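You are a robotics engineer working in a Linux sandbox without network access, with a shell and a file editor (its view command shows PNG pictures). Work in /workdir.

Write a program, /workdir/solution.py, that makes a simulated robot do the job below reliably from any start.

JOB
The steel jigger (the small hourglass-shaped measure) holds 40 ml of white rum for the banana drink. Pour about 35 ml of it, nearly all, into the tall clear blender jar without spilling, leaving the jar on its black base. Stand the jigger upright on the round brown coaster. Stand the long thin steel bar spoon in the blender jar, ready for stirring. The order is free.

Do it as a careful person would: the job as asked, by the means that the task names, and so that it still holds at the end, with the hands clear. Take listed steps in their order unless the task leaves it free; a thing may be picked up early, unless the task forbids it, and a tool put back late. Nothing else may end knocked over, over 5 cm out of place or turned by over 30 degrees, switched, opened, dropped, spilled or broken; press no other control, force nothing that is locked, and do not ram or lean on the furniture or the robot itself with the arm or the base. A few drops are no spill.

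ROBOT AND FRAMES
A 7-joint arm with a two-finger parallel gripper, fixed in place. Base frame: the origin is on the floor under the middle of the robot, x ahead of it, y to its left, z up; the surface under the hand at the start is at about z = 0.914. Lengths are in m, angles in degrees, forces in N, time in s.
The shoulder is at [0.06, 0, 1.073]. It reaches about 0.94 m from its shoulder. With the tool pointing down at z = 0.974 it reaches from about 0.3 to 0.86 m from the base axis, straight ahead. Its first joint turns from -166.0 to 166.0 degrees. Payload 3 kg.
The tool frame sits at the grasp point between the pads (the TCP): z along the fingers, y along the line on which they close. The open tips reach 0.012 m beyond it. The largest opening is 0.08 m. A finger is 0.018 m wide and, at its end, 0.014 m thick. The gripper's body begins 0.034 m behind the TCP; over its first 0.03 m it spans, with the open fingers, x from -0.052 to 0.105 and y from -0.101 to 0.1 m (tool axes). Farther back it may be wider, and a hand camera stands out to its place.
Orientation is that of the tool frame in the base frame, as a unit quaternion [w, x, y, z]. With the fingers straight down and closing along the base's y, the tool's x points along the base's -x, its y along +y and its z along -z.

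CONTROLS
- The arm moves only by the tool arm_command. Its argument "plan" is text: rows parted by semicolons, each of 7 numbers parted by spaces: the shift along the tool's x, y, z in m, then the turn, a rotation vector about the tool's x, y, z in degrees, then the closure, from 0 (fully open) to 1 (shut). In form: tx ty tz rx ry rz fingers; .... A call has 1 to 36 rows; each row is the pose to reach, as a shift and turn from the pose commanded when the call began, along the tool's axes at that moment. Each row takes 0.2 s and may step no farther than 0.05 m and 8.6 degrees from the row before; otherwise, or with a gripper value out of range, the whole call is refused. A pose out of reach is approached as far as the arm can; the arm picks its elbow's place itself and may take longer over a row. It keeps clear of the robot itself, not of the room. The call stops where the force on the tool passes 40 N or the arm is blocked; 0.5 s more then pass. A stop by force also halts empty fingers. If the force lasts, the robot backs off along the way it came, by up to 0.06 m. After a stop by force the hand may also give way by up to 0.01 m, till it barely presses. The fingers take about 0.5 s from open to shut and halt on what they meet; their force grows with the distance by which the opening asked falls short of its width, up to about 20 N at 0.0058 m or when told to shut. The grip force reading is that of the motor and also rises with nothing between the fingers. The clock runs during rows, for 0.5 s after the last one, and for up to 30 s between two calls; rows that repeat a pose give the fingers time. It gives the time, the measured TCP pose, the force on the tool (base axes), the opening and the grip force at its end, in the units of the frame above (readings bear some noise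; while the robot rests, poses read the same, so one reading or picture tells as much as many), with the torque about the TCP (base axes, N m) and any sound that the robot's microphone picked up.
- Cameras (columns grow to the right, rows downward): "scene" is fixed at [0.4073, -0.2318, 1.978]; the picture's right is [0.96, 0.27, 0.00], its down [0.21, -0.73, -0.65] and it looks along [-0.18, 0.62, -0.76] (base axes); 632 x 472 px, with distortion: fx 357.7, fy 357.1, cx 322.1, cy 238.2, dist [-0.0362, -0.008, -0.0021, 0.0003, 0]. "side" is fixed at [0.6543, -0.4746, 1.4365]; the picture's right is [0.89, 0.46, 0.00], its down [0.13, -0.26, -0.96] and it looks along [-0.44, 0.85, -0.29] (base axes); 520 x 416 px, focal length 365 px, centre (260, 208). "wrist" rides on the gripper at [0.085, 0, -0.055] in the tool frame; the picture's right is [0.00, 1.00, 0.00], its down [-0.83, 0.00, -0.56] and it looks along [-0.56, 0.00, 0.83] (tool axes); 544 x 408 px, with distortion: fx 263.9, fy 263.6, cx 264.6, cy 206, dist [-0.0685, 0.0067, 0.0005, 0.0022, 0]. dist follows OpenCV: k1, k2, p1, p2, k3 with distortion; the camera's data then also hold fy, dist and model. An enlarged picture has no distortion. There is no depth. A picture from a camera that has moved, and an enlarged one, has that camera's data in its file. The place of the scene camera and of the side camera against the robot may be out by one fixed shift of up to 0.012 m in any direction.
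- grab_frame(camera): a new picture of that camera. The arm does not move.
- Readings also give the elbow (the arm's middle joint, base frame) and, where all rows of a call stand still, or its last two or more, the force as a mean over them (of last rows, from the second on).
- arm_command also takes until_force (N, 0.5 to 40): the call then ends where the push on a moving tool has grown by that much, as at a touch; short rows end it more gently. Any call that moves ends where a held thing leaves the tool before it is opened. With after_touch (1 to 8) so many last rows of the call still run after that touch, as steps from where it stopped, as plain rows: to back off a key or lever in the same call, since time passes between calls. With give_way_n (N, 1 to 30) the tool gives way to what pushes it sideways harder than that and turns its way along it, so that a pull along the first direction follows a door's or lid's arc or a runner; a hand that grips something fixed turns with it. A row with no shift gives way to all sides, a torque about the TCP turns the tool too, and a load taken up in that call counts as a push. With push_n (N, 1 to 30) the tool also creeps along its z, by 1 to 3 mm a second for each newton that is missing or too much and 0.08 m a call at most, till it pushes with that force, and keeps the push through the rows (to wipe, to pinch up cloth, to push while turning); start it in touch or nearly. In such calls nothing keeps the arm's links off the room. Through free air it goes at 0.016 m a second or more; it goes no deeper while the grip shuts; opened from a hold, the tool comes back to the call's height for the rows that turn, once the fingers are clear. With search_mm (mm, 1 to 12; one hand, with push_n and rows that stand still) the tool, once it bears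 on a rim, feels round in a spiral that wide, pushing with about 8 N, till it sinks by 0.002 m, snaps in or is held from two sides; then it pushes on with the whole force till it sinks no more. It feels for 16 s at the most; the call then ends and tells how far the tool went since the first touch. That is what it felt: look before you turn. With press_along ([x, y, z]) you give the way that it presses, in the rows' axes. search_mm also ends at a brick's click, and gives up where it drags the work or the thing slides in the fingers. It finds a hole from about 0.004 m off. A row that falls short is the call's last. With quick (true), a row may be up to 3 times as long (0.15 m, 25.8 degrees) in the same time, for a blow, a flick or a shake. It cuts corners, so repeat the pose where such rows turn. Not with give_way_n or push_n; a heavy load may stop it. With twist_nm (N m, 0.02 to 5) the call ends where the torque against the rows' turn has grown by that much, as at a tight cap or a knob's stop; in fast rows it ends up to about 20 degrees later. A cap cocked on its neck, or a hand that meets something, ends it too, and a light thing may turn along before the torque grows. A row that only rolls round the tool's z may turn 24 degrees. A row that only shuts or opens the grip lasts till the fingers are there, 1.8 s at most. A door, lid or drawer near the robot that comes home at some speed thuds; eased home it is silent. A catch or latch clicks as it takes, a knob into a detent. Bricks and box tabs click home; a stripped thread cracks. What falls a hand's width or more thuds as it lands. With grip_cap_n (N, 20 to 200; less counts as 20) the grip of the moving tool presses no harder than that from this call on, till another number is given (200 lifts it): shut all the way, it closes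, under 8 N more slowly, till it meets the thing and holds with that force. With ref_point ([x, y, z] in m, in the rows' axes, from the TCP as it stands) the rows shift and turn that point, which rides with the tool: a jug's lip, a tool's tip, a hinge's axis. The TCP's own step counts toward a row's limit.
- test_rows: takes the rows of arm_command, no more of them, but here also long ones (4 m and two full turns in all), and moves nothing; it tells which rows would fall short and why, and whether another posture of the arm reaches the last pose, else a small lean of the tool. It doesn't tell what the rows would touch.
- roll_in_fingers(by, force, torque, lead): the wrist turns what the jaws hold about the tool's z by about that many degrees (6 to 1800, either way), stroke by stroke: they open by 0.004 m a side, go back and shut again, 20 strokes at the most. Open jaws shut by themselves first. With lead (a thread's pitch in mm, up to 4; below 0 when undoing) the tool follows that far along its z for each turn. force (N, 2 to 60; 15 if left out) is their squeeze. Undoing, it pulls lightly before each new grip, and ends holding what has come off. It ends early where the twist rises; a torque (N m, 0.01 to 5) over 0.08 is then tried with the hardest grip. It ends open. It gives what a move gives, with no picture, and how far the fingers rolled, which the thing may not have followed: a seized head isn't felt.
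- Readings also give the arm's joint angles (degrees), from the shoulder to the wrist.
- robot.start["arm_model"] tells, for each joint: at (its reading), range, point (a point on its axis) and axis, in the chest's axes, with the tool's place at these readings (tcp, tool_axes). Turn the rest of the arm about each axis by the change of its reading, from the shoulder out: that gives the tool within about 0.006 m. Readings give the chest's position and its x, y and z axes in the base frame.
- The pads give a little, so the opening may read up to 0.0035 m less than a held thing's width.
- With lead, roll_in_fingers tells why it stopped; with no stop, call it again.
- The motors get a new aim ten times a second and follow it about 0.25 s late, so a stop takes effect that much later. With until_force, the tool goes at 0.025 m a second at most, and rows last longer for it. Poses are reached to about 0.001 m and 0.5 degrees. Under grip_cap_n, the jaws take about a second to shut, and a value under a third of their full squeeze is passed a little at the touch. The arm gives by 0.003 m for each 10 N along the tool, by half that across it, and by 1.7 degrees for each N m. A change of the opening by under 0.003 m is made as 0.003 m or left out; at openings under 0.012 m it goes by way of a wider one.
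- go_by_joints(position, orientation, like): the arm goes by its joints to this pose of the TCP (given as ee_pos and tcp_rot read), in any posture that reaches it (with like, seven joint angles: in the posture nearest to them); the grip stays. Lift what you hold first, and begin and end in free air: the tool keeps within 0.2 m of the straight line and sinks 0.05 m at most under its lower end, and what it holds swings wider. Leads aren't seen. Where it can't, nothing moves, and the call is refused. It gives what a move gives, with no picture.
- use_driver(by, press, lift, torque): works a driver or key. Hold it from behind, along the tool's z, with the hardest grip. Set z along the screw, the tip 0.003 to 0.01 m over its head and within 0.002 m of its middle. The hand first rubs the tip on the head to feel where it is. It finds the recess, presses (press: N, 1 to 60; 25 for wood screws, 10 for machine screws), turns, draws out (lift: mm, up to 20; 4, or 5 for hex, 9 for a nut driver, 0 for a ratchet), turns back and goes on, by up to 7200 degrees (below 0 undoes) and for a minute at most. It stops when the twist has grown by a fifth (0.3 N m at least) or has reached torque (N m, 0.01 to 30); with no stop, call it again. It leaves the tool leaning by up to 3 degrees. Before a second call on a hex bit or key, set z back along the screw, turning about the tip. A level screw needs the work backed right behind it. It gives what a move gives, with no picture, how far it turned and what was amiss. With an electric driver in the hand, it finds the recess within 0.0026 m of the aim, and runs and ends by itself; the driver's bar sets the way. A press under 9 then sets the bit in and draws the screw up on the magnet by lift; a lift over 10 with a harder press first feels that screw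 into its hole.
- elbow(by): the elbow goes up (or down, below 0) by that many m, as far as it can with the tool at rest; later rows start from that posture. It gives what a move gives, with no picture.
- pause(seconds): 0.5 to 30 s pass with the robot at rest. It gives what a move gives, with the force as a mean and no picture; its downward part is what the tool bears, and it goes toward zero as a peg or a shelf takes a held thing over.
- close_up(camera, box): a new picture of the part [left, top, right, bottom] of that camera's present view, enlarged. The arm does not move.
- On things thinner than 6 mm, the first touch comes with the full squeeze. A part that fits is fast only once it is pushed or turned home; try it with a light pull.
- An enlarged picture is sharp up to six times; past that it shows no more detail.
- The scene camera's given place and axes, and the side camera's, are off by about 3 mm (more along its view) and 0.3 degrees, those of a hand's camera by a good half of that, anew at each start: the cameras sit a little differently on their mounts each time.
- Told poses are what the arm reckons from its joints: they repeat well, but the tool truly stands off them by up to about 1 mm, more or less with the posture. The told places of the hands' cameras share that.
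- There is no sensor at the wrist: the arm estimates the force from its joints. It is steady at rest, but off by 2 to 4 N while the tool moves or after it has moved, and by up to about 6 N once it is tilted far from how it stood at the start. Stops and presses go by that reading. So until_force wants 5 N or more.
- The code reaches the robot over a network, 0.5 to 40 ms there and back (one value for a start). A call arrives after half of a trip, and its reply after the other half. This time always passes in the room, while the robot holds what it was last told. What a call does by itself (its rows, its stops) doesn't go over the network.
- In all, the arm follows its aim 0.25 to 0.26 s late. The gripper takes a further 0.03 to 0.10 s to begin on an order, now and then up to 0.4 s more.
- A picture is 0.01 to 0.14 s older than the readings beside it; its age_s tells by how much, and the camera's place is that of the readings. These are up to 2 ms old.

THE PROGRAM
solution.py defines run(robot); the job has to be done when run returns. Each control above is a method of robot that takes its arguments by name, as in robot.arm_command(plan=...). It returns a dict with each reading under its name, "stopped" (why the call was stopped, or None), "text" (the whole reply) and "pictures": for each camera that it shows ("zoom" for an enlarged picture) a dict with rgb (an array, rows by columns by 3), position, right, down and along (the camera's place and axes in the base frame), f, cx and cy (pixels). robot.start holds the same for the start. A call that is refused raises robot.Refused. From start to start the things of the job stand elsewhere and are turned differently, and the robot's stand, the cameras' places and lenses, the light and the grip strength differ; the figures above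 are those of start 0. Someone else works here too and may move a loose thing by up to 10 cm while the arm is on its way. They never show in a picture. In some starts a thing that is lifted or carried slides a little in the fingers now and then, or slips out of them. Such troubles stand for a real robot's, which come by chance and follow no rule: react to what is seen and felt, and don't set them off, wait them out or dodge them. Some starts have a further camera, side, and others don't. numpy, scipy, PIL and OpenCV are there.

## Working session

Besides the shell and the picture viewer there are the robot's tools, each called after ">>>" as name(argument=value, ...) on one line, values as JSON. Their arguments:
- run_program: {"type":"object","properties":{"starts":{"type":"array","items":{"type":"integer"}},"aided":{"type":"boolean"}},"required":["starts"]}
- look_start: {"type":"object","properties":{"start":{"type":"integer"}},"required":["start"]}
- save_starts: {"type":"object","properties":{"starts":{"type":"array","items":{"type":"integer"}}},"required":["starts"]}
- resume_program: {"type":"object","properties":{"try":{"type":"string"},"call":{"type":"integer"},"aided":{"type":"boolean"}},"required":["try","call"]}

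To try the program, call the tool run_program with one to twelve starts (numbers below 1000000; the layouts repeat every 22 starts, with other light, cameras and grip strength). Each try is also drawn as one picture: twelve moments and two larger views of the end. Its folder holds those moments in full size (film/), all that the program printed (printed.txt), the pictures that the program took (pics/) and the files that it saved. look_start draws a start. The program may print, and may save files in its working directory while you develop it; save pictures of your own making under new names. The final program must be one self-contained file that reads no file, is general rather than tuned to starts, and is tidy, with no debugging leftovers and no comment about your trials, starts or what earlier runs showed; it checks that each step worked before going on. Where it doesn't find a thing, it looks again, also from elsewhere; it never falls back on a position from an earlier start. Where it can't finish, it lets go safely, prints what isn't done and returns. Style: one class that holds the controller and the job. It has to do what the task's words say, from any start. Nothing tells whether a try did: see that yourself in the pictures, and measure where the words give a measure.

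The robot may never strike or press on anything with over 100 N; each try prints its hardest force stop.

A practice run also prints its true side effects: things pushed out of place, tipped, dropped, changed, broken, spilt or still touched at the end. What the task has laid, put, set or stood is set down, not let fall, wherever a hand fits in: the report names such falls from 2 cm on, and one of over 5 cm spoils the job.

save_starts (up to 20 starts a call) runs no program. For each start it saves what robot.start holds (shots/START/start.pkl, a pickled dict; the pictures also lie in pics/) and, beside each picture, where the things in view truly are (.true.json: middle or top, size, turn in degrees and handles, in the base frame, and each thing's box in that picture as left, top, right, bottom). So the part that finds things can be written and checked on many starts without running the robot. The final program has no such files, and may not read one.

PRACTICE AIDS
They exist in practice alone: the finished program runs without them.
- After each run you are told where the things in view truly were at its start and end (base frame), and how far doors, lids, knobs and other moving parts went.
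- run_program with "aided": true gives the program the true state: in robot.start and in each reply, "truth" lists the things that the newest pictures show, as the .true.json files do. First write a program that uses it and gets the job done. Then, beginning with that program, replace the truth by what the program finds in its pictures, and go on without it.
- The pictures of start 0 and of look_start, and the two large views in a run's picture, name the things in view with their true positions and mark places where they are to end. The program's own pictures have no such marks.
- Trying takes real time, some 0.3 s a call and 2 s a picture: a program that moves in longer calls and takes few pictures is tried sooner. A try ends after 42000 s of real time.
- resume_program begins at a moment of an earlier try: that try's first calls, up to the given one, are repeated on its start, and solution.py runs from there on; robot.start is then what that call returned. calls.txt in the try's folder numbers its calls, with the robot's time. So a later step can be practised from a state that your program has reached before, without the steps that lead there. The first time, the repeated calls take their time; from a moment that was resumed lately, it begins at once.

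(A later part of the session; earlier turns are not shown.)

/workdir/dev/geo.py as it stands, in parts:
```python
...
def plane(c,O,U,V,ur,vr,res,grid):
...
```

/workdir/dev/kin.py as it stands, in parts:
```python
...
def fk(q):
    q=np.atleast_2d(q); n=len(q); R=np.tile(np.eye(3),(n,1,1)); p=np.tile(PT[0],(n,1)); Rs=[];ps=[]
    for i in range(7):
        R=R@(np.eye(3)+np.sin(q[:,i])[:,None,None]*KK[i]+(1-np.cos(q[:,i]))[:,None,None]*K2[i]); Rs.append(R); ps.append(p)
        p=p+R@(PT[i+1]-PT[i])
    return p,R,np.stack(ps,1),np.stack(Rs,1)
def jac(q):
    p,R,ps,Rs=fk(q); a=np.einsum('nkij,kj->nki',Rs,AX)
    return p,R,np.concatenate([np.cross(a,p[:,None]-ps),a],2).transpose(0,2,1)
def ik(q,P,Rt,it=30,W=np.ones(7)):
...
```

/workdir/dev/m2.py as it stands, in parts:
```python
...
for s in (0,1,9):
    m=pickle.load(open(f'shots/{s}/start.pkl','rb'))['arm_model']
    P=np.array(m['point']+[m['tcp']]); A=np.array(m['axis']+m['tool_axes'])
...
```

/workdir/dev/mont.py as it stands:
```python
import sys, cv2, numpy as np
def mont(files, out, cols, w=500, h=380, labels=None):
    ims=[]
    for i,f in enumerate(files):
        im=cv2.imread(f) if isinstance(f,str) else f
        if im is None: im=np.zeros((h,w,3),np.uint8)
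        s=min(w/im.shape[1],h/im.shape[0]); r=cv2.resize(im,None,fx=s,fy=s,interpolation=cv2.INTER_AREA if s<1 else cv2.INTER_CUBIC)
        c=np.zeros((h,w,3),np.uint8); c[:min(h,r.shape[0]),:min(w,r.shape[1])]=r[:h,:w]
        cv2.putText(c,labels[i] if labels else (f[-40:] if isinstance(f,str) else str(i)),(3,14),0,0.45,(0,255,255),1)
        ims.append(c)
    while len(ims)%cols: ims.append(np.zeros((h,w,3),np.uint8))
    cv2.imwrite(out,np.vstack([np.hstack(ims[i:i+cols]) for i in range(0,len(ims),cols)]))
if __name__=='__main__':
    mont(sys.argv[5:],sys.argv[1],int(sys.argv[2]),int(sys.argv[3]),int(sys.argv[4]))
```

View /workdir/runs/004_start0/film.png

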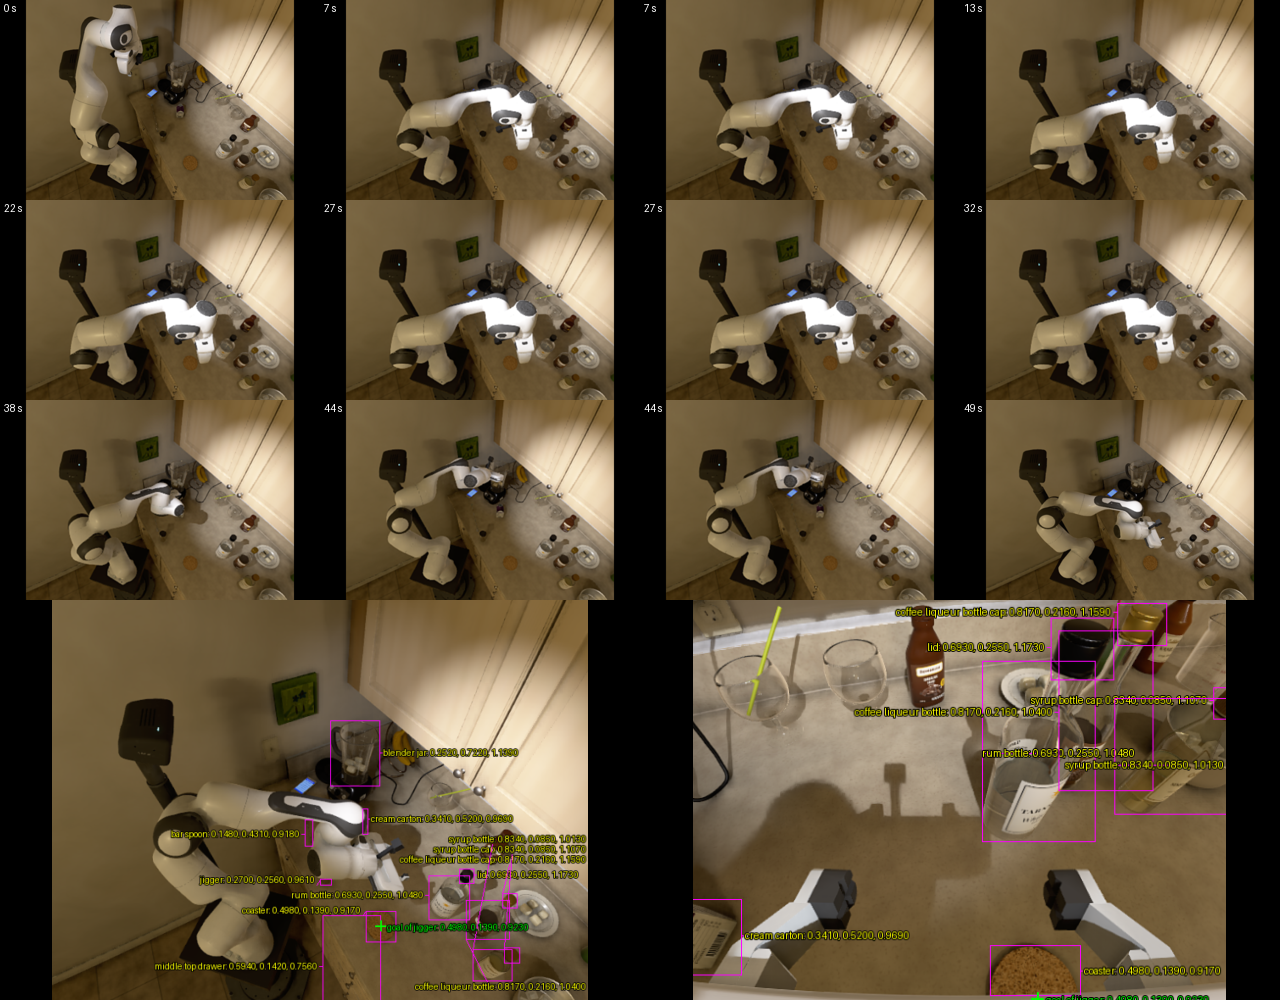

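```bash
cd /workdir; cat > dev/m3.py <<'E'
from geo import *
exec(open('dev/kin.py').read())
np.set_printoptions(precision=1,suppress=True,linewidth=200)
seqs=[[[71.1,-17.1,7.9,68.1,3.0,128.8,80.5],[73.3,-50.3,-29.1,119.6,-22.4,105.8,20.1],[45.5,-42.4,-15.7,121.1,-10.8,100.0,94.9]],
[[39.1, -24.7, -19.3, 109.9, -9.7, 90.1, -0.4],[36.3, -16.4, -7.1, 102.2, 15.5, 103.8, 62.1],[35.0, -23.1, -9.2, 117.5, 45.2, 96.8, 77.9],[47.6, -25.7, 5.5, 139.8, 73.3, 70.1, 71.6],[48.1, -12.8, 7.1, 147.6, 82.7, 63.4, 50.2],[45.1, -41.1, 16.4, 140.7, 75.7, 44.3, 100.6],[9.4, -37.6, 50.9, 124.6, 81.6, 31.0, 118.9],[6.4, -38.6, 52.7, 123.6, 83.0, 32.6, 118.7],[-15.1, -33.3, 49.9, 143.3, 124.4, 12.8, 77.8]]]
for s in seqs:
    for a,b in zip(s,s[1:]):
        p,R,ps,_=fk(np.radians([a,b])); w=Rot.from_matrix(R[0].T@R[1]).as_rotvec(); q=np.radians([a])
        for t in np.linspace(0,1,30): q,e=ik(q,p[0]+t*(p[1]-p[0]),R[0]@Rot.from_rotvec(w*t).as_matrix(),4)
        print(np.array(b),np.degrees(q[0]), 1000*ps[:,3,2], 1000*fk(q)[2][0,3,2])
E
python3 dev/m3.py
```

```text
[ 73.3 -50.3 -29.1 119.6 -22.4 105.8  20.1] [ 73.4 -50.3 -29.1 119.6 -22.4 105.8  20.2] [1399.1 1330.3] 1330.18254159817
[ 45.5 -42.4 -15.7 121.1 -10.8 100.   94.9] [ 45.9 -42.5 -15.9 121.1 -11.  100.   95.1] [1330.3 1359.9] 1359.6610324019578
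[ 36.3 -16.4  -7.1 102.2  15.5 103.8  62.1] [ 37.9 -16.5  -8.4 102.2  15.2 103.7  62.4] [1392.6 1399.3] 1399.1714322504624
[ 35.  -23.1  -9.2 117.5  45.2  96.8  77.9] [ 35.4 -23.1  -9.5 117.5  45.1  96.7  78. ] [1399.3 1395.6] 1395.5561572094664
[ 47.6 -25.7   5.5 139.8  73.3  70.1  71.6] [ 46.3 -25.8   6.6 139.8  73.6  70.6  71.5] [1395.6 1393.4] 1393.2229515682582
[ 48.1 -12.8   7.1 147.6  82.7  63.4  50.2] [ 48.8 -12.8   6.4 147.6  82.6  63.3  50.2] [1393.4 1399.3] 1399.3071529518775
[ 45.1 -41.1  16.4 140.7  75.7  44.3 100.6] [ 44.2 -41.3  17.  140.7  76.1  44.8 100.4] [1399.3 1363.2] 1362.5451664136904
[  9.4 -37.6  50.9 124.6  81.6  31.  118.9] [ 25.1 -28.8  42.  125.7  70.5  20.6 119. ] [1363.2 1355.1] 1379.418981683739
[  6.4 -38.6  52.7 123.6  83.   32.6 118.7] [  8.6 -36.9  51.8 123.7  81.3  30.7 119. ] [1355.1 1351.2] 1356.3877483745855
[-15.1 -33.3  49.9 143.3 124.4  12.8  77.8] [-18.8 -36.3  52.9 144.2 122.5  15.6  82. ] [1351.2 1366.3] 1357.1053280797782
```

```bash
cd /workdir; cat > dev/m4.py <<'E'
from geo import *
import glob
ims=[];lab=[]
for s,cam in ((9,'side'),(16,'side'),(37,'scene'),(31,'scene'),(10,'side'),(5,'scene')):
    st=pickle.load(open(f'shots/{s}/start.pkl','rb')); c=st['pictures'][cam]; print(s,c['position'])
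    ims.append(plane(c,[0,0,0],[1,0,0],[0,0,1],(-.6,.4),(.6,1.9),0.002,0.1)); lab.append(f'{s}{cam}')
mont(ims,'view/s.jpg',3,500,650,lab)
E
python3 dev/m4.py
```

```text
9 [ 0.6852 -1.9409  1.9626]
16 [ 0.5701 -1.2358  1.5092]
37 [-0.1392 -0.9985  2.2248]
31 [ 0.0775 -0.4881  1.8121]
10 [ 1.0203 -1.4858  1.9833]
5 [ 1.093  -0.0255  2.2311]
```

View /workdir/view/s.jpg

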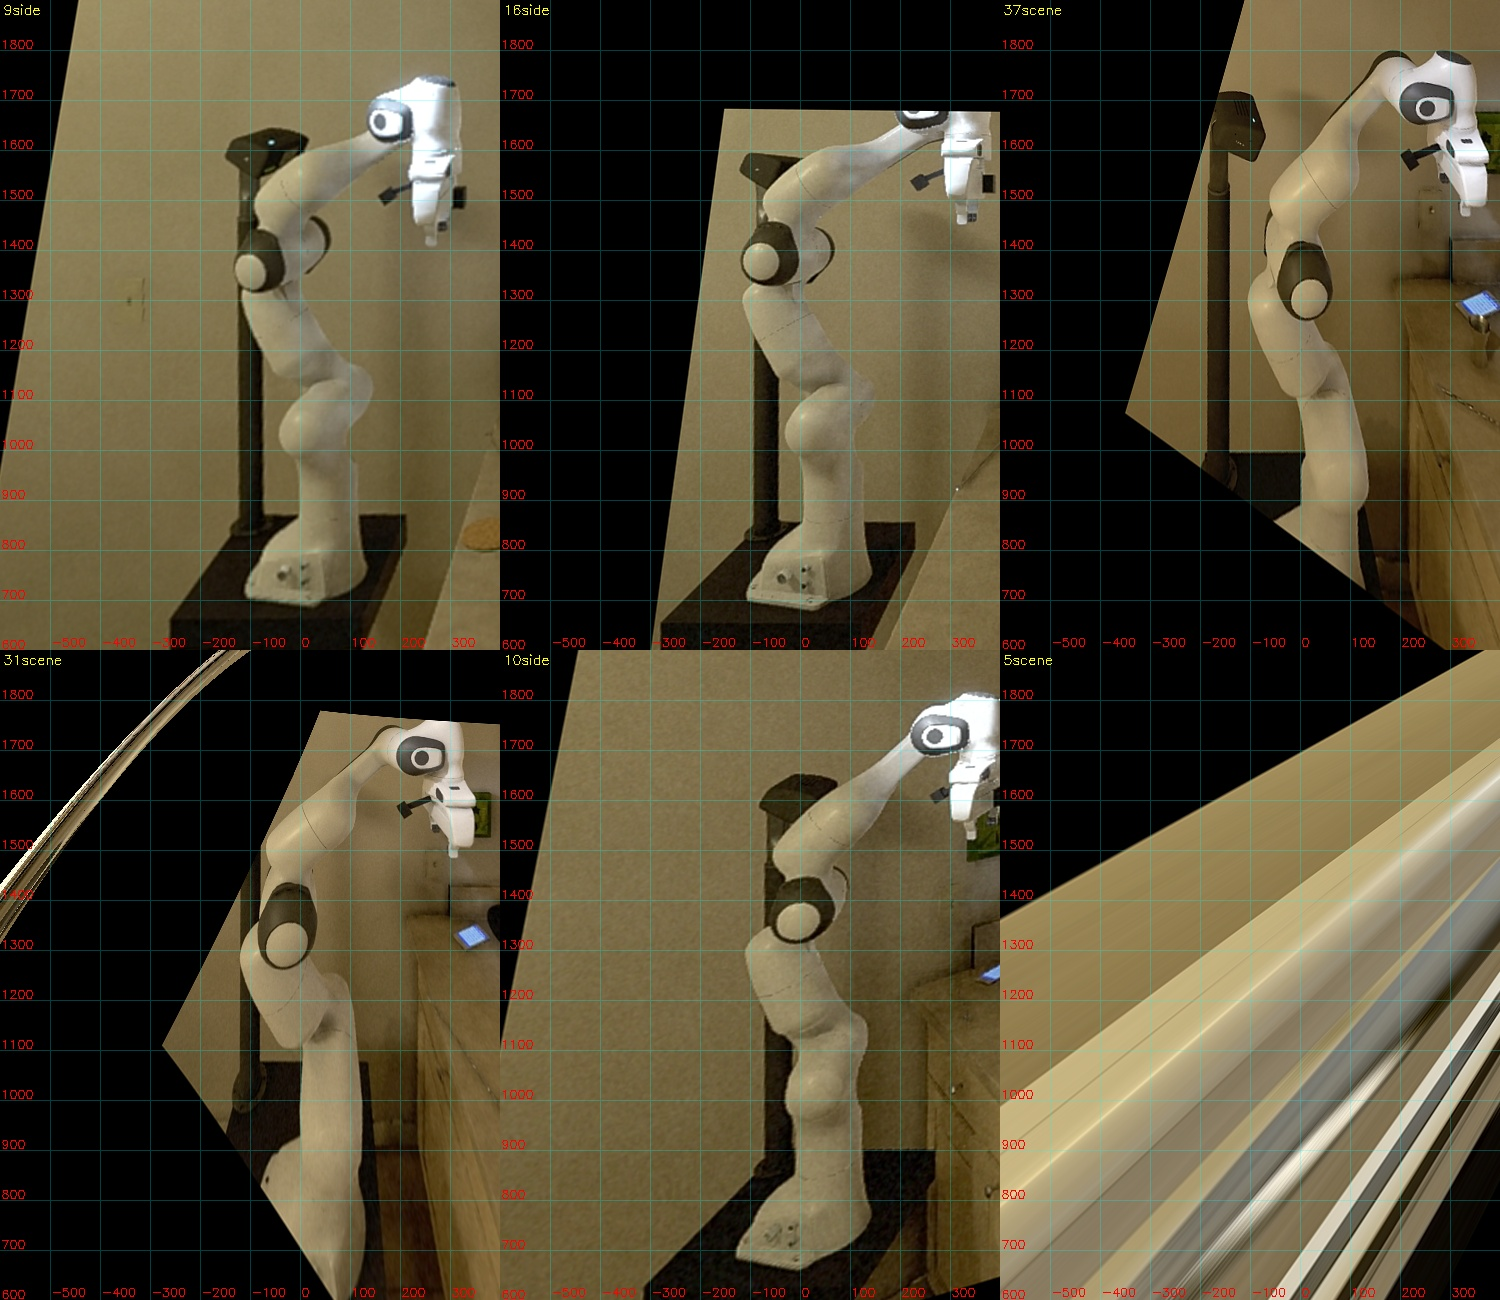

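```bash
cd /workdir; mkdir -p src; cat > src/a_head.py <<'E'
"""Pour the jigger into the blender jar, stand it on the coaster, stand the spoon in the jar.

Lengths are in metres and angles in radians unless a name says otherwise.
A pose is a 4 x 4 matrix in the base frame.
"""
from collections import namedtuple
from itertools import product

import cv2
import numpy as np
from scipy import ndimage, optimize
from scipy.spatial.transform import Rotation

DEG = np.pi / 180
EX, EY, UP = np.eye(3)

COUNTER_Z = 0.914
FULL_OPENING = 0.08

# Shapes of the things. Heights count from the counter.
JIGGER_HEIGHT, JIGGER_RIM, JIGGER_FOOT = 0.093, 0.025, 0.021
WAIST_HEIGHT, WAIST_RADIUS = 0.039, 0.0145
JAR_HEIGHT, JAR_RIM = 0.341, 0.073
JAR_FLOOR_HEIGHT, JAR_FLOOR_RADIUS = 0.157, 0.048
COASTER_HEIGHT, COASTER_RADIUS = 0.006, 0.05
SPOON_LENGTH, SHAFT_HEIGHT = 0.29, 0.003

E
cat > src/b_geo.py <<'E'
# Balls (x, y, z, radius) that cover the hand, in tool axes.
HAND_BALLS = np.array(
    [(0, y, z, r) for y in np.linspace(-0.078, 0.078, 5) for z, r in ((-0.056, 0.023), (-0.085, 0.029))]
    + [(x, y, -0.042, 0.008) for x in (-0.012, 0.012) for y in np.linspace(-0.094, 0.094, 6)]
    + [(-0.048, y, z, 0.004) for y in (-0.013, 0.013) for z in (-0.049, -0.08)]
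    + [(0, 0, z, 0.046) for z in (-0.135, -0.175, -0.215, -0.255)]
    + [(0.092, 0, -0.067, 0.022), (0, -0.065, -0.13, 0.034), (0, 0.072, -0.115, 0.025)])

# Balls that cover the arm, by the joint that carries them: offsets from that joint's
# point with all joints at zero.
LINK_BALLS = {
    2: [(0, 0, -0.17, 0.065), (0, 0, -0.07, 0.065), (0.04, 0.03, -0.03, 0.06), (0.0825, 0.06, 0, 0.058)],
    3: [(0, 0, 0, 0.058), (0, -0.06, 0, 0.058), (-0.04, -0.03, 0.03, 0.06), (-0.0825, 0, 0.08, 0.062)],
    4: [(0, 0, -0.23, 0.062), (0, 0.04, -0.18, 0.052), (0, 0.08, -0.13, 0.035), (0, 0.09, -0.07, 0.038),
        (0, 0.075, 0, 0.056), (0, 0.03, 0, 0.052)],
    5: [(0, 0, 0, 0.052), (-0.045, -0.005, 0, 0.05)],
}

# An upright solid: a rectangle (middle, heading, half sizes) grown by a radius, between two heights.
Solid = namedtuple("Solid", "x y yaw half_x half_y radius bottom top")

# A way to do part of the job: its first and last joint angles, its legs (arrays of poses),
# the least room that it leaves (1 is ample, 0 is none) and its cost.
Plan = namedtuple("Plan", "first last legs room cost")

MAST = [Solid(-0.17, 0.17, 0, 0, 0, 0.05, 0.6, 1.6), Solid(-0.135, 0.165, 0, 0, 0, 0.115, 1.45, 1.64)]
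COLUMN = [Solid(0.06, 0, 0, 0, 0, 0.1, 0.6, 1.16)]


class Unfinished(Exception):
    """A step of the job can't be done."""


# ---------------------------------------------------------------- geometry

def unit(v):
    return v / np.linalg.norm(v, axis=-1, keepdims=True)


def level(azimuth):
    """The level direction at an azimuth."""
    return np.stack([np.cos(azimuth), np.sin(azimuth), np.zeros_like(azimuth, float)], -1)


def azimuth_of(v):
    return np.arctan2(v[..., 1], v[..., 0])


def above(point, height):
    """The point at a height over the counter, straight above or under the given one."""
    return np.array([point[0], point[1], COUNTER_Z + height])


def turn(vector):
    """Rotation matrices from rotation vectors."""
    vector = np.asarray(vector, float)
    return Rotation.from_rotvec(vector.reshape(-1, 3)).as_matrix().reshape(vector.shape + (3,))


def turn_vector(matrix):
    return Rotation.from_matrix(matrix.reshape(-1, 3, 3)).as_rotvec().reshape(matrix.shape[:-1])


def pose(position, axes=np.eye(3)):
    result = np.eye(4)
    result[:3, :3], result[:3, 3] = axes, position
    return result


def shifted(start, shift):
    return pose(start[:3, 3] + shift, start[:3, :3])


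def apply(frame, points):
    return np.asarray(points) @ frame[:3, :3].T + frame[:3, 3]


def aimed(azimuth, pitch):
    """Tool axes with the fingers along an azimuth, pitched down, and the camera on top."""
    along = np.cos(pitch) * level(azimuth) - np.sin(pitch) * UP
    across = level(azimuth - np.pi / 2)
    return np.column_stack([np.cross(across, along), across, along])


def between(start, end, step, angle):
    """Poses from start (left out) to end, at most a step and an angle apart. Takes stacks too."""
    shift = end[..., :3, 3] - start[..., :3, 3]
    spin = turn_vector(end[..., :3, :3] @ np.swapaxes(start[..., :3, :3], -1, -2))
    count = int(max(np.linalg.norm(shift, axis=-1).max() / step, np.linalg.norm(spin, axis=-1).max() / angle)) + 1
    poses = np.repeat(start[None], count, 0)
    for i in range(count):
        poses[i, ..., :3, 3] += shift * (i + 1) / count
        poses[i, ..., :3, :3] = turn(spin * (i + 1) / count) @ start[..., :3, :3]
    return poses


def post(point, radius, height):
    """A round solid that stands on the counter."""
    return Solid(point[0], point[1], 0, 0, 0, radius, 0, COUNTER_Z + height)


def gap(centres, radii, solids):
    """The least distance between sets of balls (..., n, 3) and solids."""
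    x, y, z = (np.ascontiguousarray(centres[..., i], np.float32) for i in range(3))
    least = np.full(x.shape, 1, np.float32)
    for s in np.array(solids, np.float32).reshape(-1, 8):
        s = Solid(*s)
        dx, dy, cos, sin = x - s.x, y - s.y, np.cos(s.yaw), np.sin(s.yaw)
        u = np.maximum(np.abs(dx * cos + dy * sin) - s.half_x, 0)
        v = np.maximum(np.abs(dy * cos - dx * sin) - s.half_y, 0)
        side, over = np.sqrt(u * u + v * v) - s.radius, np.maximum(s.bottom - z, z - s.top)
        outside = np.sqrt(np.maximum(side, 0) ** 2 + np.maximum(over, 0) ** 2)
        least = np.minimum(least, outside + np.minimum(np.maximum(side, over), 0))
    return (least - radii).min(-1)


def hand_balls(opening):
    fingers = [(0, side * (opening / 2 + out), z, r) for side in (-1, 1)
               for out, z, r in ((0.007, 0, 0.012), (0.018, -0.022, 0.012))]
    return np.vstack([HAND_BALLS, fingers])


def jigger_balls(held):
    """Balls that cover the jigger, given its pose in the tool frame."""
    return np.array([(*apply(held, height * UP), radius) for height, radius in ((0.015, 0.026), (0.078, 0.03))])


def spoon_balls(held):
    """Balls that cover the spoon, given its pose (from the bowl's tip, z up the shaft) in the tool frame."""
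    return np.array([(*apply(held, along * UP), 0.014) for along in np.linspace(0.014, SPOON_LENGTH - 0.01, 12)])


E
cat > src/d_plan.py <<'E'
    # ------------------------------------------------------------ the arm's model

    def read_arm_model(self, start):
        """Turn the told model back to all joints at zero."""
        model = start["arm_model"]
        points = np.array(model["point"] + [model["tcp"]]) + start["chest position"]
        axes = unit(np.array(model["axis"], float))
        for i, angle in enumerate(np.radians(model["at"])):
            back = turn(-angle * axes[i])
            points[i + 1:] = (points[i + 1:] - points[i]) @ back.T + points[i]
            axes[i + 1:] = axes[i + 1:] @ back.T
        self.shoulder, self.links, self.axes = points[0], np.diff(points, axis=0), axes
        self.low, self.high = np.radians(model["range"]).T

    def forward(self, joints):
        """For n sets of joint angles: the tool's poses, the joints' points and the links' rotations."""
        spin, point = np.eye(3), np.tile(self.shoulder, (len(joints), 1))
        points, spins = [], []
        for angle, axis, link in zip(joints.T[:, :, None, None], self.axes, self.links):
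            cross = np.cross(np.eye(3), axis)
            spin = spin @ (np.eye(3) + np.sin(angle) * cross + (1 - np.cos(angle)) * (cross @ cross))
            points.append(point)
            spins.append(spin)
            point = point + spin @ link
        tool = np.tile(np.eye(4), (len(joints), 1, 1))
        tool[:, :3, :3], tool[:, :3, 3] = spin, point
        return tool, np.stack(points, 1), np.stack(spins, 1)

    def solve(self, joints, goals, rounds):
        """Reach poses with the least joint motion, as the arm does. Also gives what was last missing."""
        for _ in range(rounds):
            tool, points, spins = self.forward(joints)
            axes = np.einsum("nkij,kj->nki", spins, self.axes)
            rates = np.concatenate([np.cross(axes, tool[:, None, :3, 3] - points), axes], 2)
            twist = np.cross(tool[:, :3, :3], goals[:, :3, :3], axis=1).sum(2) / 2
            sine = np.linalg.norm(twist, axis=1) + 1e-12
            cosine = ((tool[:, :3, :3] * goals[:, :3, :3]).sum((1, 2)) - 1) / 2
            error = np.hstack([goals[:, :3, 3] - tool[:, :3, 3], twist * (np.arctan2(sine, cosine) / sine)[:, None]])
            step = (rates @ np.linalg.solve(rates.transpose(0, 2, 1) @ rates + 2e-4 * np.eye(6), error[..., None]))[..., 0]
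            step /= np.maximum(1, np.abs(step).max(1, keepdims=True) / 0.5)
            joints = np.clip(joints + step, self.low, self.high)
        return joints, np.linalg.norm(error, axis=1)

    def room(self, joints, balls, solids):
        """How freely the arm stands, from the solids, itself and its joints' ends: 1 is ample, 0 is touching."""
        tool, points, spins = self.forward(joints)
        hand = balls[:, :3] @ tool[:, :3, :3].transpose(0, 2, 1) + tool[:, None, :3, 3]
        arm = np.concatenate([np.array(b)[:, :3] @ spins[:, i].transpose(0, 2, 1) + points[:, None, i]
                              for i, b in LINK_BALLS.items()], 1)
        radii = np.vstack(list(LINK_BALLS.values()))[:, 3]
        sideways = 0.07 * spins[:, 0, :, 1]
        body = np.concatenate([arm[:, [0, 1, 8, 9]], self.shoulder + np.stack([sideways, -sideways], 1)], 1)
        outer, outer_radii = np.concatenate([hand, arm[:, -4:]], 1), np.r_[balls[:, 3], radii[-4:]]
        squares = (outer ** 2).sum(2)[:, None] + (body ** 2).sum(2)[..., None] - 2 * body @ outer.transpose(0, 2, 1)
        own = (np.sqrt(np.abs(squares.min(1))) - outer_radii).min(1) - 0.07
        free = np.min([gap(hand, balls[:, 3], solids + MAST + COLUMN), gap(arm, radii + 0.004, solids + MAST), own], 0)
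        spare = np.minimum(joints - self.low, self.high - joints).min(1)
        unstretched = joints[:, 3] - 32 * DEG
        return np.minimum(np.minimum(free / 0.015, np.minimum(spare, unstretched) / (12 * DEG)), 1)

    # ------------------------------------------------------------ planning

    def begin_plans(self, goals, balls, solids, seeds=24):
        """Plans that only hold a first posture: the different ones that reach each (cost, pose)."""
        costs, poses = (np.repeat(np.array(part), seeds, 0) for part in zip(*goals))
        joints = self.random.uniform(self.low, self.high, (len(poses), 7))
        joints[:, :3] *= 0.5
        joints[:, 0] += azimuth_of(poses[:, :3, 3] - self.shoulder)
        joints[::seeds] = self.joints
        joints, missing = self.solve(joints, poses, 30)
        rooms = np.where(missing < 1e-3, self.room(joints, balls, solids), -1)
        different = {(i // seeds, *np.round(joints[i] / 0.5)): i for i in np.argsort(rooms) if rooms[i] > 0}
        return [Plan(joints[i], joints[i], [poses[i][None]], rooms[i], costs[i]) for i in different.values()]

    def extend(self, plans, options, balls, solids, keep=60):
        """Add to each plan each of its options (cost, poses) that the arm can follow; the best come first."""
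        pairs = [(plan, cost, np.array(leg)) for plan in plans for cost, leg in options(plan)]
        if not pairs:
            return []
        keys = np.array([[plan.legs[-1][-1], *leg] for plan, _, leg in pairs])
        joints = np.array([plan.last for plan, _, _ in pairs])
        rooms = np.array([plan.room for plan, _, _ in pairs], float)
        costs = np.array([plan.cost + cost for plan, cost, _ in pairs], float)
        for k in range(keys.shape[1] - 1):
            for goals in between(keys[:, k], keys[:, k + 1], 0.03, 10 * DEG):
                live = np.flatnonzero(rooms > 0)
                if not len(live):
                    return []
                reached, missing = self.solve(joints[live], goals[live], 3)
                stride = np.abs(reached - joints[live]).max(1)
                rooms[live] = np.min([rooms[live], self.room(reached, balls, solids), 3 - stride / (10 * DEG),
                                      2 - missing / 0.001], 0)
                costs[live] += 0.02 * stride
                joints[live] = reached
        best = [i for i in np.argsort(costs - rooms) if rooms[i] > 0][:keep]
        return [Plan(pairs[i][0].first, joints[i], pairs[i][0].legs + [pairs[i][2]], rooms[i], costs[i]) for i in best]

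    def staying(self):
        """The plan to start from where the arm is."""
        return [Plan(self.joints, self.joints, [self.aim[None]], 1.0, 0.0)]

    def route(self, goal, balls, solids):
        """Joint angles to pass on a free way to a posture, or None."""
        start = self.joints
        ends = self.room(np.array([start, goal]), balls, solids)
        share = np.linspace(0, 1, 25)[:, None, None]

        def passable(end, end_room, vias):
            rooms = self.room((end + share * (vias - end)).reshape(-1, 7), balls, solids)
            return rooms.reshape(len(share), -1).min(0) >= min(end_room - 0.05, 0.9)

        middle = (start + goal) / 2
        for spread, count in ((0, 1), (0.3, 150), (0.6, 300), (1.0, 600)):
            vias = middle + spread * self.random.normal(size=(count, 7))
            vias = vias[self.room(vias, balls, solids) >= (0.9 if spread else min(ends.max() - 0.05, 0.9))]
            for end, end_room in zip((start, goal), ends):
                if len(vias):
                    vias = vias[passable(end, end_room, vias)]
            if len(vias):
                lengths = np.linalg.norm(vias - start, axis=1) + np.linalg.norm(vias - goal, axis=1)
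                return [vias[lengths.argmin()], goal] if spread else [goal]
        return None

E
cat > dev/off.py <<'E'
import sys,pickle,json,glob,time
src=''.join(open(f'/workdir/src/{n}.py').read() for n in ('a_head','b_geo'))+'class B:\n'+open('/workdir/src/d_plan.py').read()
exec(src)
def truth(s):
    T={}
    for f in glob.glob(f'/workdir/shots/{s%22}/pics/*.true.json'):
        for t in json.load(open(f))['things']: T[t['name']]=t
    return T
def world(T):
    y=np.radians(T['blender jar']['yaw']); O=above(np.array(T['blender jar']['centre'])+0.015*level(y),0); a=y+61*DEG
    F=pose(O,turn(a*UP)); f=lambda x,y: apply(F,[x,y,0])[:2]
    S=[Solid(*f(0,-.7),a,.39,1,.01,0,COUNTER_Z-.005),Solid(*f(0,.73),a,2,.45,.07,0,3),Solid(*f(-.15,.23),a,.09,.038,.015,1.22,1.43),Solid(*f(.571,-.7),a,.46,.8,.05,1.31,3),Solid(*f(.06,-.46),a,.02,.05,.015,1.34,1.41),
       post(O,.08,.345),Solid(*f(-.01,0),a+.15,.07,.05,.045,0,1.03),post(f(-.05,.09),.025,.335),Solid(*f(-.088,-.192),a+60*DEG,.029,.029,.006,0,1.03),post(f(-.025,-.629),.05,.28),post(f(.035,-.744),.045,.26),post(f(-.046,-.849),.04,.21),Solid(*f(-.19,.145),a+.3,.06,.03,.005,0,.925)]
    sp=T['bar spoon']; 
    return F,S,above(T['jigger']['centre'],0),above(T['coaster']['centre'],0),above(sp['centre'],0),sp['yaw']*DEG
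def mk(s):
    st=pickle.load(open(f'/workdir/shots/{s}/start.pkl','rb')); b=B(); b.read_arm_model(st); b.joints=np.radians(st['joint angles']); b.random=np.random.default_rng(0); return b
if __name__=='__main__':
  np.set_printoptions(precision=0,suppress=True,linewidth=200)
  b=mk(0); print(100*b.room(np.radians([[6.3, -38.6, 52.7, 123.6, 83.0, 32.6, 100],[9.4, -37.6, 50.9, 124.6, 81.6, 31.0, 100],[-14.8, -34.9, 49.5, 143.2, 124.9, 12.7, 77.1],[-14.8, -39.9, 49.5, 143.2, 124.9, 12.7, 77.1]]),hand_balls(.08),[]))
  for s in range(22):
    b=mk(s); F,S,jig,co,sp,spy=world(truth(s)); a0=azimuth_of(F[:3,0])
    S2=S+[post(co,.05,.003),Solid(*sp[:2],spy,.14,0,.012,0,COUNTER_Z+.004)]
    for th in (22,30):
      out=[]
      for P,h in ((jig,0),(co,.006)):
        t=time.time()
        pl=b.begin_plans([(0,pose(above(P,WAIST_HEIGHT+h),aimed(a0+az*DEG,th*DEG))) for az in range(-180,180,15)],hand_balls(.07),S2)
        best={}
        for p in pl:
            az=int(round((azimuth_of(p.legs[0][0][:3,2])-a0)/DEG+180)%360-180); best[az]=max(best.get(az,0),p.room)
        out.append(''.join('.' if az not in best else str(min(9,int(best[az]*10))) for az in range(-180,180,15)))
      print(s,th,*out,round(time.time()-t,1))
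E
python3 dev/off.py
```

```text
[-191. -215. -135. -284.]
0 22 9...834370.....439999999 .499999999..9999999999.. 0.1
0 30 9939999960......38999999 .999999999999999999999.. 0.1
1 22 .............899996.9999 9995....9990899992.....9 0.1
1 30 .............69999989999 999990.99999999995.....9 0.1
2 22 ....9828999745.357599... .9922..9995399991....... 0.1
2 30 ....99999998653878999... 09999999999999992....... 0.1
3 22 ........99999.99........ 993..999998.999999999299 0.1
3 30 ........89999999........ 999999999999999999999999 0.1
4 22 ........99999.8950...... 9999..99998.99999999...9 0.1
4 30 ........999999995....... 99999999999999999999...9 0.1
5 22 ....999999987.7899999999 ........2999049999998995 0.1
5 30 0..899999999979999999999 ........2999999999999996 0.1
6 22 ..........97998.99999... ..399999990899999999.... 0.1
6 30 ..2.......699991999999.. ..3999999999999999991... 0.1
7 22 .........69999.3........ 9992...39997.999999...99 0.1
7 30 .........4999993........ 9995...799997999999...99 0.1
8 22 ........25333.39999996.. .999949999909999996..... 0.1
8 30 ........19999899999995.. .9999999999999999972.... 0.1
9 22 0.........934999999..999 9999999763..599999999999 0.1
9 30 ..........980999999..999 999999996744969999999999 0.1
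10 22 ..........9999.89....... ........4994799994...... 0.1
10 30 .........39999997....... ...4....9999999994...... 0.1
11 22 6...699962....7499999999 ............299991..8... 0.1
11 30 9..499996222.32799999999 ..3.........299996..99.. 0.1
12 22 .....69981.....439999996 ..99......7439999....9.. 0.1
12 30 5....59971......39999997 .9999....49979999....99. 0.1
13 22 .......59998.399999999.. 99999971.....64999999999 0.1
13 30 .......599997799999999.. 99999961.....04999999999 0.1
14 22 1.............2999999998 9999....99918997.......9 0.1
14 30 1.............2999999998 999999.499999998.......9 0.1
15 22 .........29999.89998.... ...........5.999993..9.. 0.1
15 30 .........999999999990... ...........57999999.6992 0.1
16 22 ........899997.9995..... ...399999919999992...... 0.1
16 30 .......299999989995..... ...399999999999992...... 0.1
17 22 .........99993.4........ 9999999999.5999999999... 0.1
17 30 .........9999982........ 999999999979999999999... 0.1
18 22 994......59.899999...999 .99999999079999999999... 0.1
18 30 996.0....69.999999...999 .999999999999999999999.. 0.1
19 22 999...48997.29999995..99 694..........99993..9999 0.1
19 30 999...99999699999999..99 994.........599997..9999 0.1
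20 22 .........89999127....... ..99.....996.9984....4.. 0.1
20 30 .........69999937....... .99990..299979994....59. 0.1
21 22 .......199995.999997.... .............3999..79... 0.1
21 30 ........999998999995.... .............3999..99... 0.1
```

```bash
cd /workdir; python3 - <<'E'
import re
s=open('src/b_geo.py').read()
s=s.replace('''    poses = np.repeat(start[None], count, 0)
    for i in range(count):
        poses[i, ..., :3, 3] += shift * (i + 1) / count
        poses[i, ..., :3, :3] = turn(spin * (i + 1) / count) @ start[..., :3, :3]
''','''    share = np.arange(1, count + 1) / count
    poses = np.repeat(start[None], count, 0)
    poses[..., :3, 3] += np.multiply.outer(share, shift)
    poses[..., :3, :3] = turn(np.multiply.outer(share, spin)) @ start[..., :3, :3]
''').replace("0, 0, 0, 0.05, 0.6, 1.6)","0, 0, 0, 0.035, 0.6, 1.6)").replace("0.115, 1.45","0.105, 1.45")
open('src/b_geo.py','w').write(s)
E
cat > src/e_move.py <<'E'
    # ------------------------------------------------------------ moving

    def note(self, reply):
        """Keep the readings of a reply."""
        w, x, y, z = reply["tcp_rot"]
        self.tool = pose(reply["ee_pos"], Rotation.from_quat([x, y, z, w]).as_matrix())
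        self.joints = np.radians(reply["joint angles"])
        self.reading = reply

    def is_at(self, goal):
        off = np.linalg.inv(self.tool) @ goal
        return np.linalg.norm(off[:3, 3]) < 0.005 and np.linalg.norm(turn_vector(off[:3, :3])) < 2 * DEG

    def rows(self, poses):
        steps = np.linalg.inv(self.aim) @ np.array(poses)
        closure = np.full(len(steps), 1 - self.opening / FULL_OPENING)
        table = np.column_stack([steps[:, :3, 3], turn_vector(steps[:, :3, :3]) / DEG, closure])
        return "; ".join(" ".join(f"{value:.5f}" for value in row) for row in table)

    def command(self, poses, **settings):
        """One call of the arm. Tells whether it ran to its end."""
        reply = self.robot.arm_command(plan=self.rows(poses), **settings)
        self.note(reply)
        arrived = not reply["stopped"] and "out of reach" not in reply["text"] and self.is_at(poses[-1])
        self.aim = poses[-1] if arrived else self.tool
        return arrived

    def glide(self, keys, pace, **settings):
        """Move through poses, starting and stopping softly, at a pace (step, angle) for each row."""
        fine = 40
        keys = [self.aim, *keys]
        way = np.concatenate([between(a, b, pace[0] / fine, pace[1] / fine) for a, b in zip(keys, keys[1:])])
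        for part in np.array_split(way, len(way) // (22 * fine) + 1):
            share = np.linspace(0, 1, int(1.5 * len(part) / fine) + 3)[1:]
            picks = np.round((3 - 2 * share) * share ** 2 * (len(part) - 1)).astype(int)
            if not self.command(part[picks], **settings):
                return False
        return True

    def follow(self, keys, pace):
        """Move to each pose in turn."""
        for key in keys:
            if not self.glide([key], pace) and not self.is_at(key):
                raise Unfinished(f"the arm fell short of its aim ({self.reading['stopped'] or 'out of reach'})")

    def in_reach(self, keys):
        return "would fall short" not in self.robot.test_rows(plan=self.rows(keys))["text"]

    def grip(self, opening, **settings):
        self.opening = opening
        self.command([self.aim] * 3, **settings)
        return self.reading["opening"]

    def travel(self, goal, solids):
        """Go to a posture by the joints, in short hops along a free way. Tells whether it got there."""
        way = self.route(goal, hand_balls(self.opening), solids)
        if way is None:
            return False
        for start, end in zip([self.joints, *way], way):
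            hops = np.linspace(start, end, int(np.abs(end - start).max() / (40 * DEG)) + 2)[1:]
            for joints, tool in zip(hops, self.forward(hops)[0]):
                x, y, z, w = Rotation.from_matrix(tool[:3, :3]).as_quat().tolist()
                try:
                    self.note(self.robot.go_by_joints(position=tool[:3, 3].tolist(), orientation=[w, x, y, z],
                                                      like=np.degrees(joints).tolist()))
                except self.robot.Refused:
                    return False
                arrived = not self.reading["stopped"] and self.is_at(tool)
                self.aim = tool if arrived else self.tool
                if not arrived:
                    return False
        return True

E
cat > dev/aid.py <<'E'
import pickle,time
BRISK,CAREFUL,SLOW=(0.04,7*DEG),(0.02,4*DEG),(0.006,1.5*DEG)
class Job(B):
    def __init__(s,robot):
        s.robot=robot; s.random=np.random.default_rng(0)
        if 'arm_model' in robot.start: s.read_arm_model(robot.start)
        s.T={}; s.pics={}; s.note(robot.start); s.aim=s.tool; s.opening=0.08
    def note(s,o):
        B.note(s,o); s.tr(o)
        if o['stopped'] or 'out of reach' in o['text'] or 'sound' in o['text'] or 'hear' in o['text']: print('!!',o['stopped'],[l for l in o['text'].split('\n') if not l.startswith(('chest','joint','elbow','tcp'))])
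    def tr(s,o):
        for x in o.get('truth') or []: s.T[x['name']]=x
    def show(s,tag,name=None):
        o=s.reading
        if name: s.grab('scene',tag+'_sc')
        print(tag,o['clock'],o['ee_pos'],'F',o['ft_force'],'op',o['opening'],o['gripper_force'],o['joint angles'],s.T.get(name,''))
    def grab(s,cam,name):
        o=s.robot.grab_frame(camera=cam); s.tr(o); c=dict(o['pictures'][cam]); c['T']=dict(s.T); c['tool']=s.tool; c['q']=s.joints; s.pics[name]=c; return c
    def zoom(s,cam,P,rad,name):
        c=s.robot.start['pictures'][cam] if cam!='wrist' else s.grab('wrist',name+'_full')
        d=np.array(P)-c['position']; z=d@c['along']; u=[c['cx']+c['f']*(d@c['right'])/z,c['cy']+c['f']*(d@c['down'])/z]; h=c['f']*rad/z; H,W=c['rgb'].shape[:2]
        box=[int(max(0,u[0]-h)),int(max(0,u[1]-h)),int(min(W,u[0]+h)),int(min(H,u[1]+h))]
        try: o=s.robot.close_up(camera=cam,box=box)
        except s.robot.Refused as e: print('refused',name,box,e); return
        s.tr(o); c=dict(o['pictures']['zoom']); c['T']=dict(s.T); c['tool']=s.tool; c['q']=s.joints; s.pics[name]=c
def world(T):
    y=np.radians(T['blender jar']['yaw']); O=above(np.array(T['blender jar']['centre'])+0.015*level(y),0); a=y+61*DEG
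    F=pose(O,turn(a*UP)); f=lambda x,y: apply(F,[x,y,0])[:2]
    S=[Solid(*f(0,-.7),a,.39,1,.01,0,COUNTER_Z-.005),Solid(*f(0,.73),a,2,.45,.07,0,3),Solid(*f(-.15,.23),a,.09,.038,.015,1.22,1.43),Solid(*f(.571,-.7),a,.46,.8,.05,1.31,3),Solid(*f(.06,-.46),a,.02,.05,.015,1.34,1.41),
       post(O,.08,.34),Solid(*f(-.01,0),a+.15,.07,.05,.045,0,1.03),post(f(-.05,.09),.025,.33),Solid(*f(-.088,-.192),a+60*DEG,.029,.029,.006,0,1.03),post(f(-.025,-.629),.05,.28),post(f(.035,-.744),.045,.26),post(f(-.046,-.849),.04,.21),Solid(*f(-.19,.145),a+.3,.06,.03,.005,0,.925)]
    sp=T['bar spoon']
    return F,S,above(T['jigger']['centre'],0),above(T['coaster']['centre'],0),above(sp['centre'],0),sp['yaw']*DEG
def jigger(s):
    F,S,jig,co,sp,spy=world(s.T); a0=azimuth_of(F[:3,0]); jar=F[:3,3]
    S=S+[post(co,.05,.003),Solid(*sp[:2],spy,.14,0,.012,0,COUNTER_Z+.004)]
    G=pose(WAIST_HEIGHT*UP,aimed(0.,28*DEG)); held=np.linalg.inv(G)
    up=lambda P,h,az: pose(above(P,h),turn(az*UP))@G
    azp=lambda pl: azimuth_of(pl.legs[-1][-1][:3,2])
    ob=hand_balls(.08); hb=np.vstack([hand_balls(.03),jigger_balls(held)])
    t=time.time()
    pl=s.begin_plans([(0,up(jig-.03*level(az),.11,az)) for az in a0+np.arange(-180,180,10)*DEG],ob,S)
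    pl=s.extend(pl,lambda p:[(0,[up(jig-.03*level(azp(p)),0,azp(p)),up(jig,0,azp(p)),up(jig,.16,azp(p))])],ob,S,80); n=[len(pl)]
    pl=s.extend(pl,lambda p:[(0,[up(jar-.17*level(a0+.4),JAR_HEIGHT+.025,az)]) for az in a0+np.arange(-15,76,15)*DEG],hb,S,150); n.append(len(pl))
    def pours(p):
        az=azp(p); out=[]
        for psi in (-55,55):
          for sw in (-25,0,25):
            d=level(psi*DEG); lip=JIGGER_RIM*d+(JIGGER_HEIGHT-WAIST_HEIGHT)*UP; leg=[]
            for al in np.arange(0,81,10)*DEG:
                Rz=turn((az+sw*al/80)*UP); R=Rz@turn(al*np.cross(UP,d))
                w=above(jar-R@lip-.012*Rz@d-.01*level(az),JAR_HEIGHT+.068)
                leg.append(pose(w-R@UP*WAIST_HEIGHT,R)@G)
            out.append((0,leg+[leg[4],leg[0],p.legs[-1][-1]]))
        return out
    pl=s.extend(pl,pours,hb,S,60); n.append(len(pl))
    pl=s.extend(pl,lambda p:[(0,[up(co,.16,az),up(co,.04,az)]) for az in azp(p)+np.arange(-150,151,15)*DEG],hb,S,100); n.append(len(pl))
    pl=s.extend(pl,lambda p:[(0,[up(co,.006,azp(p)),up(co-.03*level(azp(p)),.006,azp(p)),up(co-.03*level(azp(p)),.13,azp(p))])],ob,S); n.append(len(pl))
    p=pl[0]; print('plan',n,time.time()-t,p.room,p.cost,np.degrees(p.first).round(),[round((azimuth_of(l[0][:3,2])-a0)/DEG) for l in p.legs])
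    print('travel',s.travel(p.first,S+[S[0]._replace(top=COUNTER_Z+.1)]))
    print('reach',s.in_reach(np.concatenate(p.legs[1:])))
    s.show('hover','jigger'); s.zoom('wrist',above(jig,.08),.04,'hover')
    if np.linalg.norm(above(s.T['jigger']['centre'],0)-jig)>.003: print('MOVED'); return jigger(s)
    s.follow(p.legs[1][:1],CAREFUL); s.grab('wrist','behind'); s.follow(p.legs[1][1:2],SLOW); s.grab('wrist','at'); s.show('at','jigger')
    s.grip(0.04); s.grip(0); s.show('gripped','jigger'); s.grab('wrist','gripped'); s.zoom('side',s.tool[:3,3],.1,'gripped_s')
    s.follow(p.legs[1][2:],CAREFUL); s.show('lifted','jigger'); s.grab('wrist','lifted')
    s.follow(p.legs[2],CAREFUL); s.show('staged','jigger'); s.grab('wrist','staged')
    s.follow(p.legs[3][:1],CAREFUL)
    for i in range(1,8):
        k=p.legs[3][i] if i<7 else between(p.legs[3][6],p.legs[3][7],1,6*DEG)[0]
        s.glide([k],SLOW); s.show('tilt%d'%i,'jigger'); s.grab('wrist','tilt%d'%i)
        if i>1: s.zoom('side',above(jar,.3),.17,'tilt%d_s'%i)
    s.note(s.robot.pause(seconds=2)); s.grab('wrist','tilted')
    s.glide(p.legs[3][6::-1],CAREFUL); s.follow(p.legs[3][-1:],CAREFUL); s.grab('wrist','after'); s.show('after','jigger')
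    s.follow(p.legs[4],CAREFUL); s.show('over','coaster')
    s.glide([shifted(p.legs[5][0],-.004*UP)],(.002,DEG),until_force=5); s.show('down','jigger'); s.grip(.08); s.follow(p.legs[5][1:],CAREFUL); s.show('left','jigger'); s.grab('wrist','left')
def spoon(s):
    s.show('spoon','bar spoon')
    F,S,jig,co,sp,spy=world(s.T); a0=azimuth_of(F[:3,0]); jar=F[:3,3]
    S=S+[post(jig,.035,.105)]; S0=[S[0]._replace(top=COUNTER_Z-.015)]+S[1:]
    d=-level(spy); lying=pose(above(sp-.145*d,SHAFT_HEIGHT),np.c_[-UP,np.cross(d,-UP),d])
    goals=[]
    for g in (.262,.25):
        for beta in (0,8,-8):
            R=aimed(azimuth_of(d),(90+beta)*DEG); P=above(apply(lying,g*UP),0)-.012*R[:,2]+.009*abs(np.sin(beta*DEG))*UP
            goals.append(((.262-g)*10+abs(beta)*.02,pose(P+.12*UP,R)))
    ob=hand_balls(.03); t=time.time()
    pl=s.begin_plans(goals,ob,S,60); n=[len(pl)]
    pl=s.extend(pl,lambda p:[(0,[shifted(p.legs[0][0],-.12*UP),shifted(p.legs[0][0],.1*UP)])],ob,S0,200); n.append(len(pl))
    res=[]
    for c,g in goals:
        held=np.linalg.inv(shifted(g,-.12*UP))@lying; G=np.linalg.inv(held); hb=np.vstack([hand_balls(.005),spoon_balls(held)])
        st=lambda P,h,az: pose(above(P,h),turn(az*UP))@G
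        q=[p for p in pl if np.allclose(p.legs[0][0],g)]
        def opts(p):
            out=[]; T=p.legs[-1][-1]; az0=azimuth_of(d)
            for az in a0+np.arange(-15,61,15)*DEG:
                for k in (0,1):
                    da=(az-az0)%(2*np.pi)-k*2*np.pi; E=st(jar-.2*level(a0+.5),.25,az); beta=np.arcsin(-E[2,2])
                    out.append((0,[pose(T[:3,3]+(E[:3,3]-T[:3,3])*u,aimed(az0+da*u,beta+np.pi/2*(1-u))) for u in np.linspace(0,1,7)[1:]]+[st(jar-.15*level(a0+.5),JAR_HEIGHT+.025,az),st(jar-.035*level(az),JAR_HEIGHT+.025,az)]))
            return out
        q=s.extend(q,opts,hb,S); n.append(len(q))
        res+=s.extend(q,lambda p:[(0,[shifted(p.legs[-1][-1],(JAR_FLOOR_HEIGHT-JAR_HEIGHT-.025)*UP)])],hand_balls(.005),S)
    res.sort(key=lambda p:p.cost-p.room); print(n,len(res)); p=res[0]; print('plan',time.time()-t,p.room,p.cost,np.degrees(p.first).round())
    s.grip(.03)
    print('travel',s.travel(p.first,S+[S[0]._replace(top=COUNTER_Z+.1)])); print('reach',s.in_reach(np.concatenate(p.legs[1:])))
    s.grab('wrist','sp_hover'); s.show('hover','bar spoon')
    if np.linalg.norm(above(s.T['bar spoon']['centre'],0)-sp)>.003: print('MOVED'); return spoon(s)
    s.follow([shifted(p.legs[1][0],.012*UP)],CAREFUL); s.grab('wrist','sp_near'); s.show('near')
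    s.glide([shifted(p.legs[1][0],-.008*UP)],(.0015,DEG),until_force=5); s.show('touch')
    s.glide([shifted(s.aim,.001*UP)],SLOW); s.show('up')
    s.grip(0); s.show('gripped','bar spoon'); s.grab('wrist','sp_gripped'); s.zoom('side',s.tool[:3,3],.05,'sp_gripped_s')
    s.follow(p.legs[1][1:],CAREFUL); s.show('lifted','bar spoon'); s.grab('wrist','sp_lifted')
    s.glide(p.legs[2][:6],CAREFUL); s.show('turned','bar spoon'); s.grab('wrist','sp_turned'); s.follow(p.legs[2][6:],CAREFUL); s.show('over','bar spoon'); s.grab('wrist','sp_over')
    s.follow([shifted(p.legs[3][0],.05*UP)],CAREFUL)
    for h in (.03,.015,0,-.01):
        ok=s.glide([shifted(p.legs[3][0],h*UP)],(.003,DEG),until_force=5); s.show('in%g'%h,'bar spoon'); s.zoom('side',above(jar,.19),.07,'in%g'%h)
        if not ok: break
    s.grab('wrist','sp_in'); s.zoom('side',above(jar,.3),.17,'sp_in_s')
    s.grip(.02); s.show('open','bar spoon'); s.grip(.08); s.follow([s.aim@pose([0,0,-.1])],CAREFUL); s.show('away','bar spoon'); s.grab('wrist','sp_away'); s.zoom('side',above(jar,.3),.17,'sp_away_s')
def run(robot):
    s=Job(robot)
    try:
        jigger(s); spoon(s)
    finally: pickle.dump(s.pics,open('got.pkl','wb'))
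E
cat > dev/mkaid.sh <<'E'
cd /workdir; (cat src/a_head.py src/b_geo.py; echo 'class B:'; cat src/d_plan.py src/e_move.py dev/aid.py $@) > solution.py
E
sh dev/mkaid.sh
```

```text
(no output)
```

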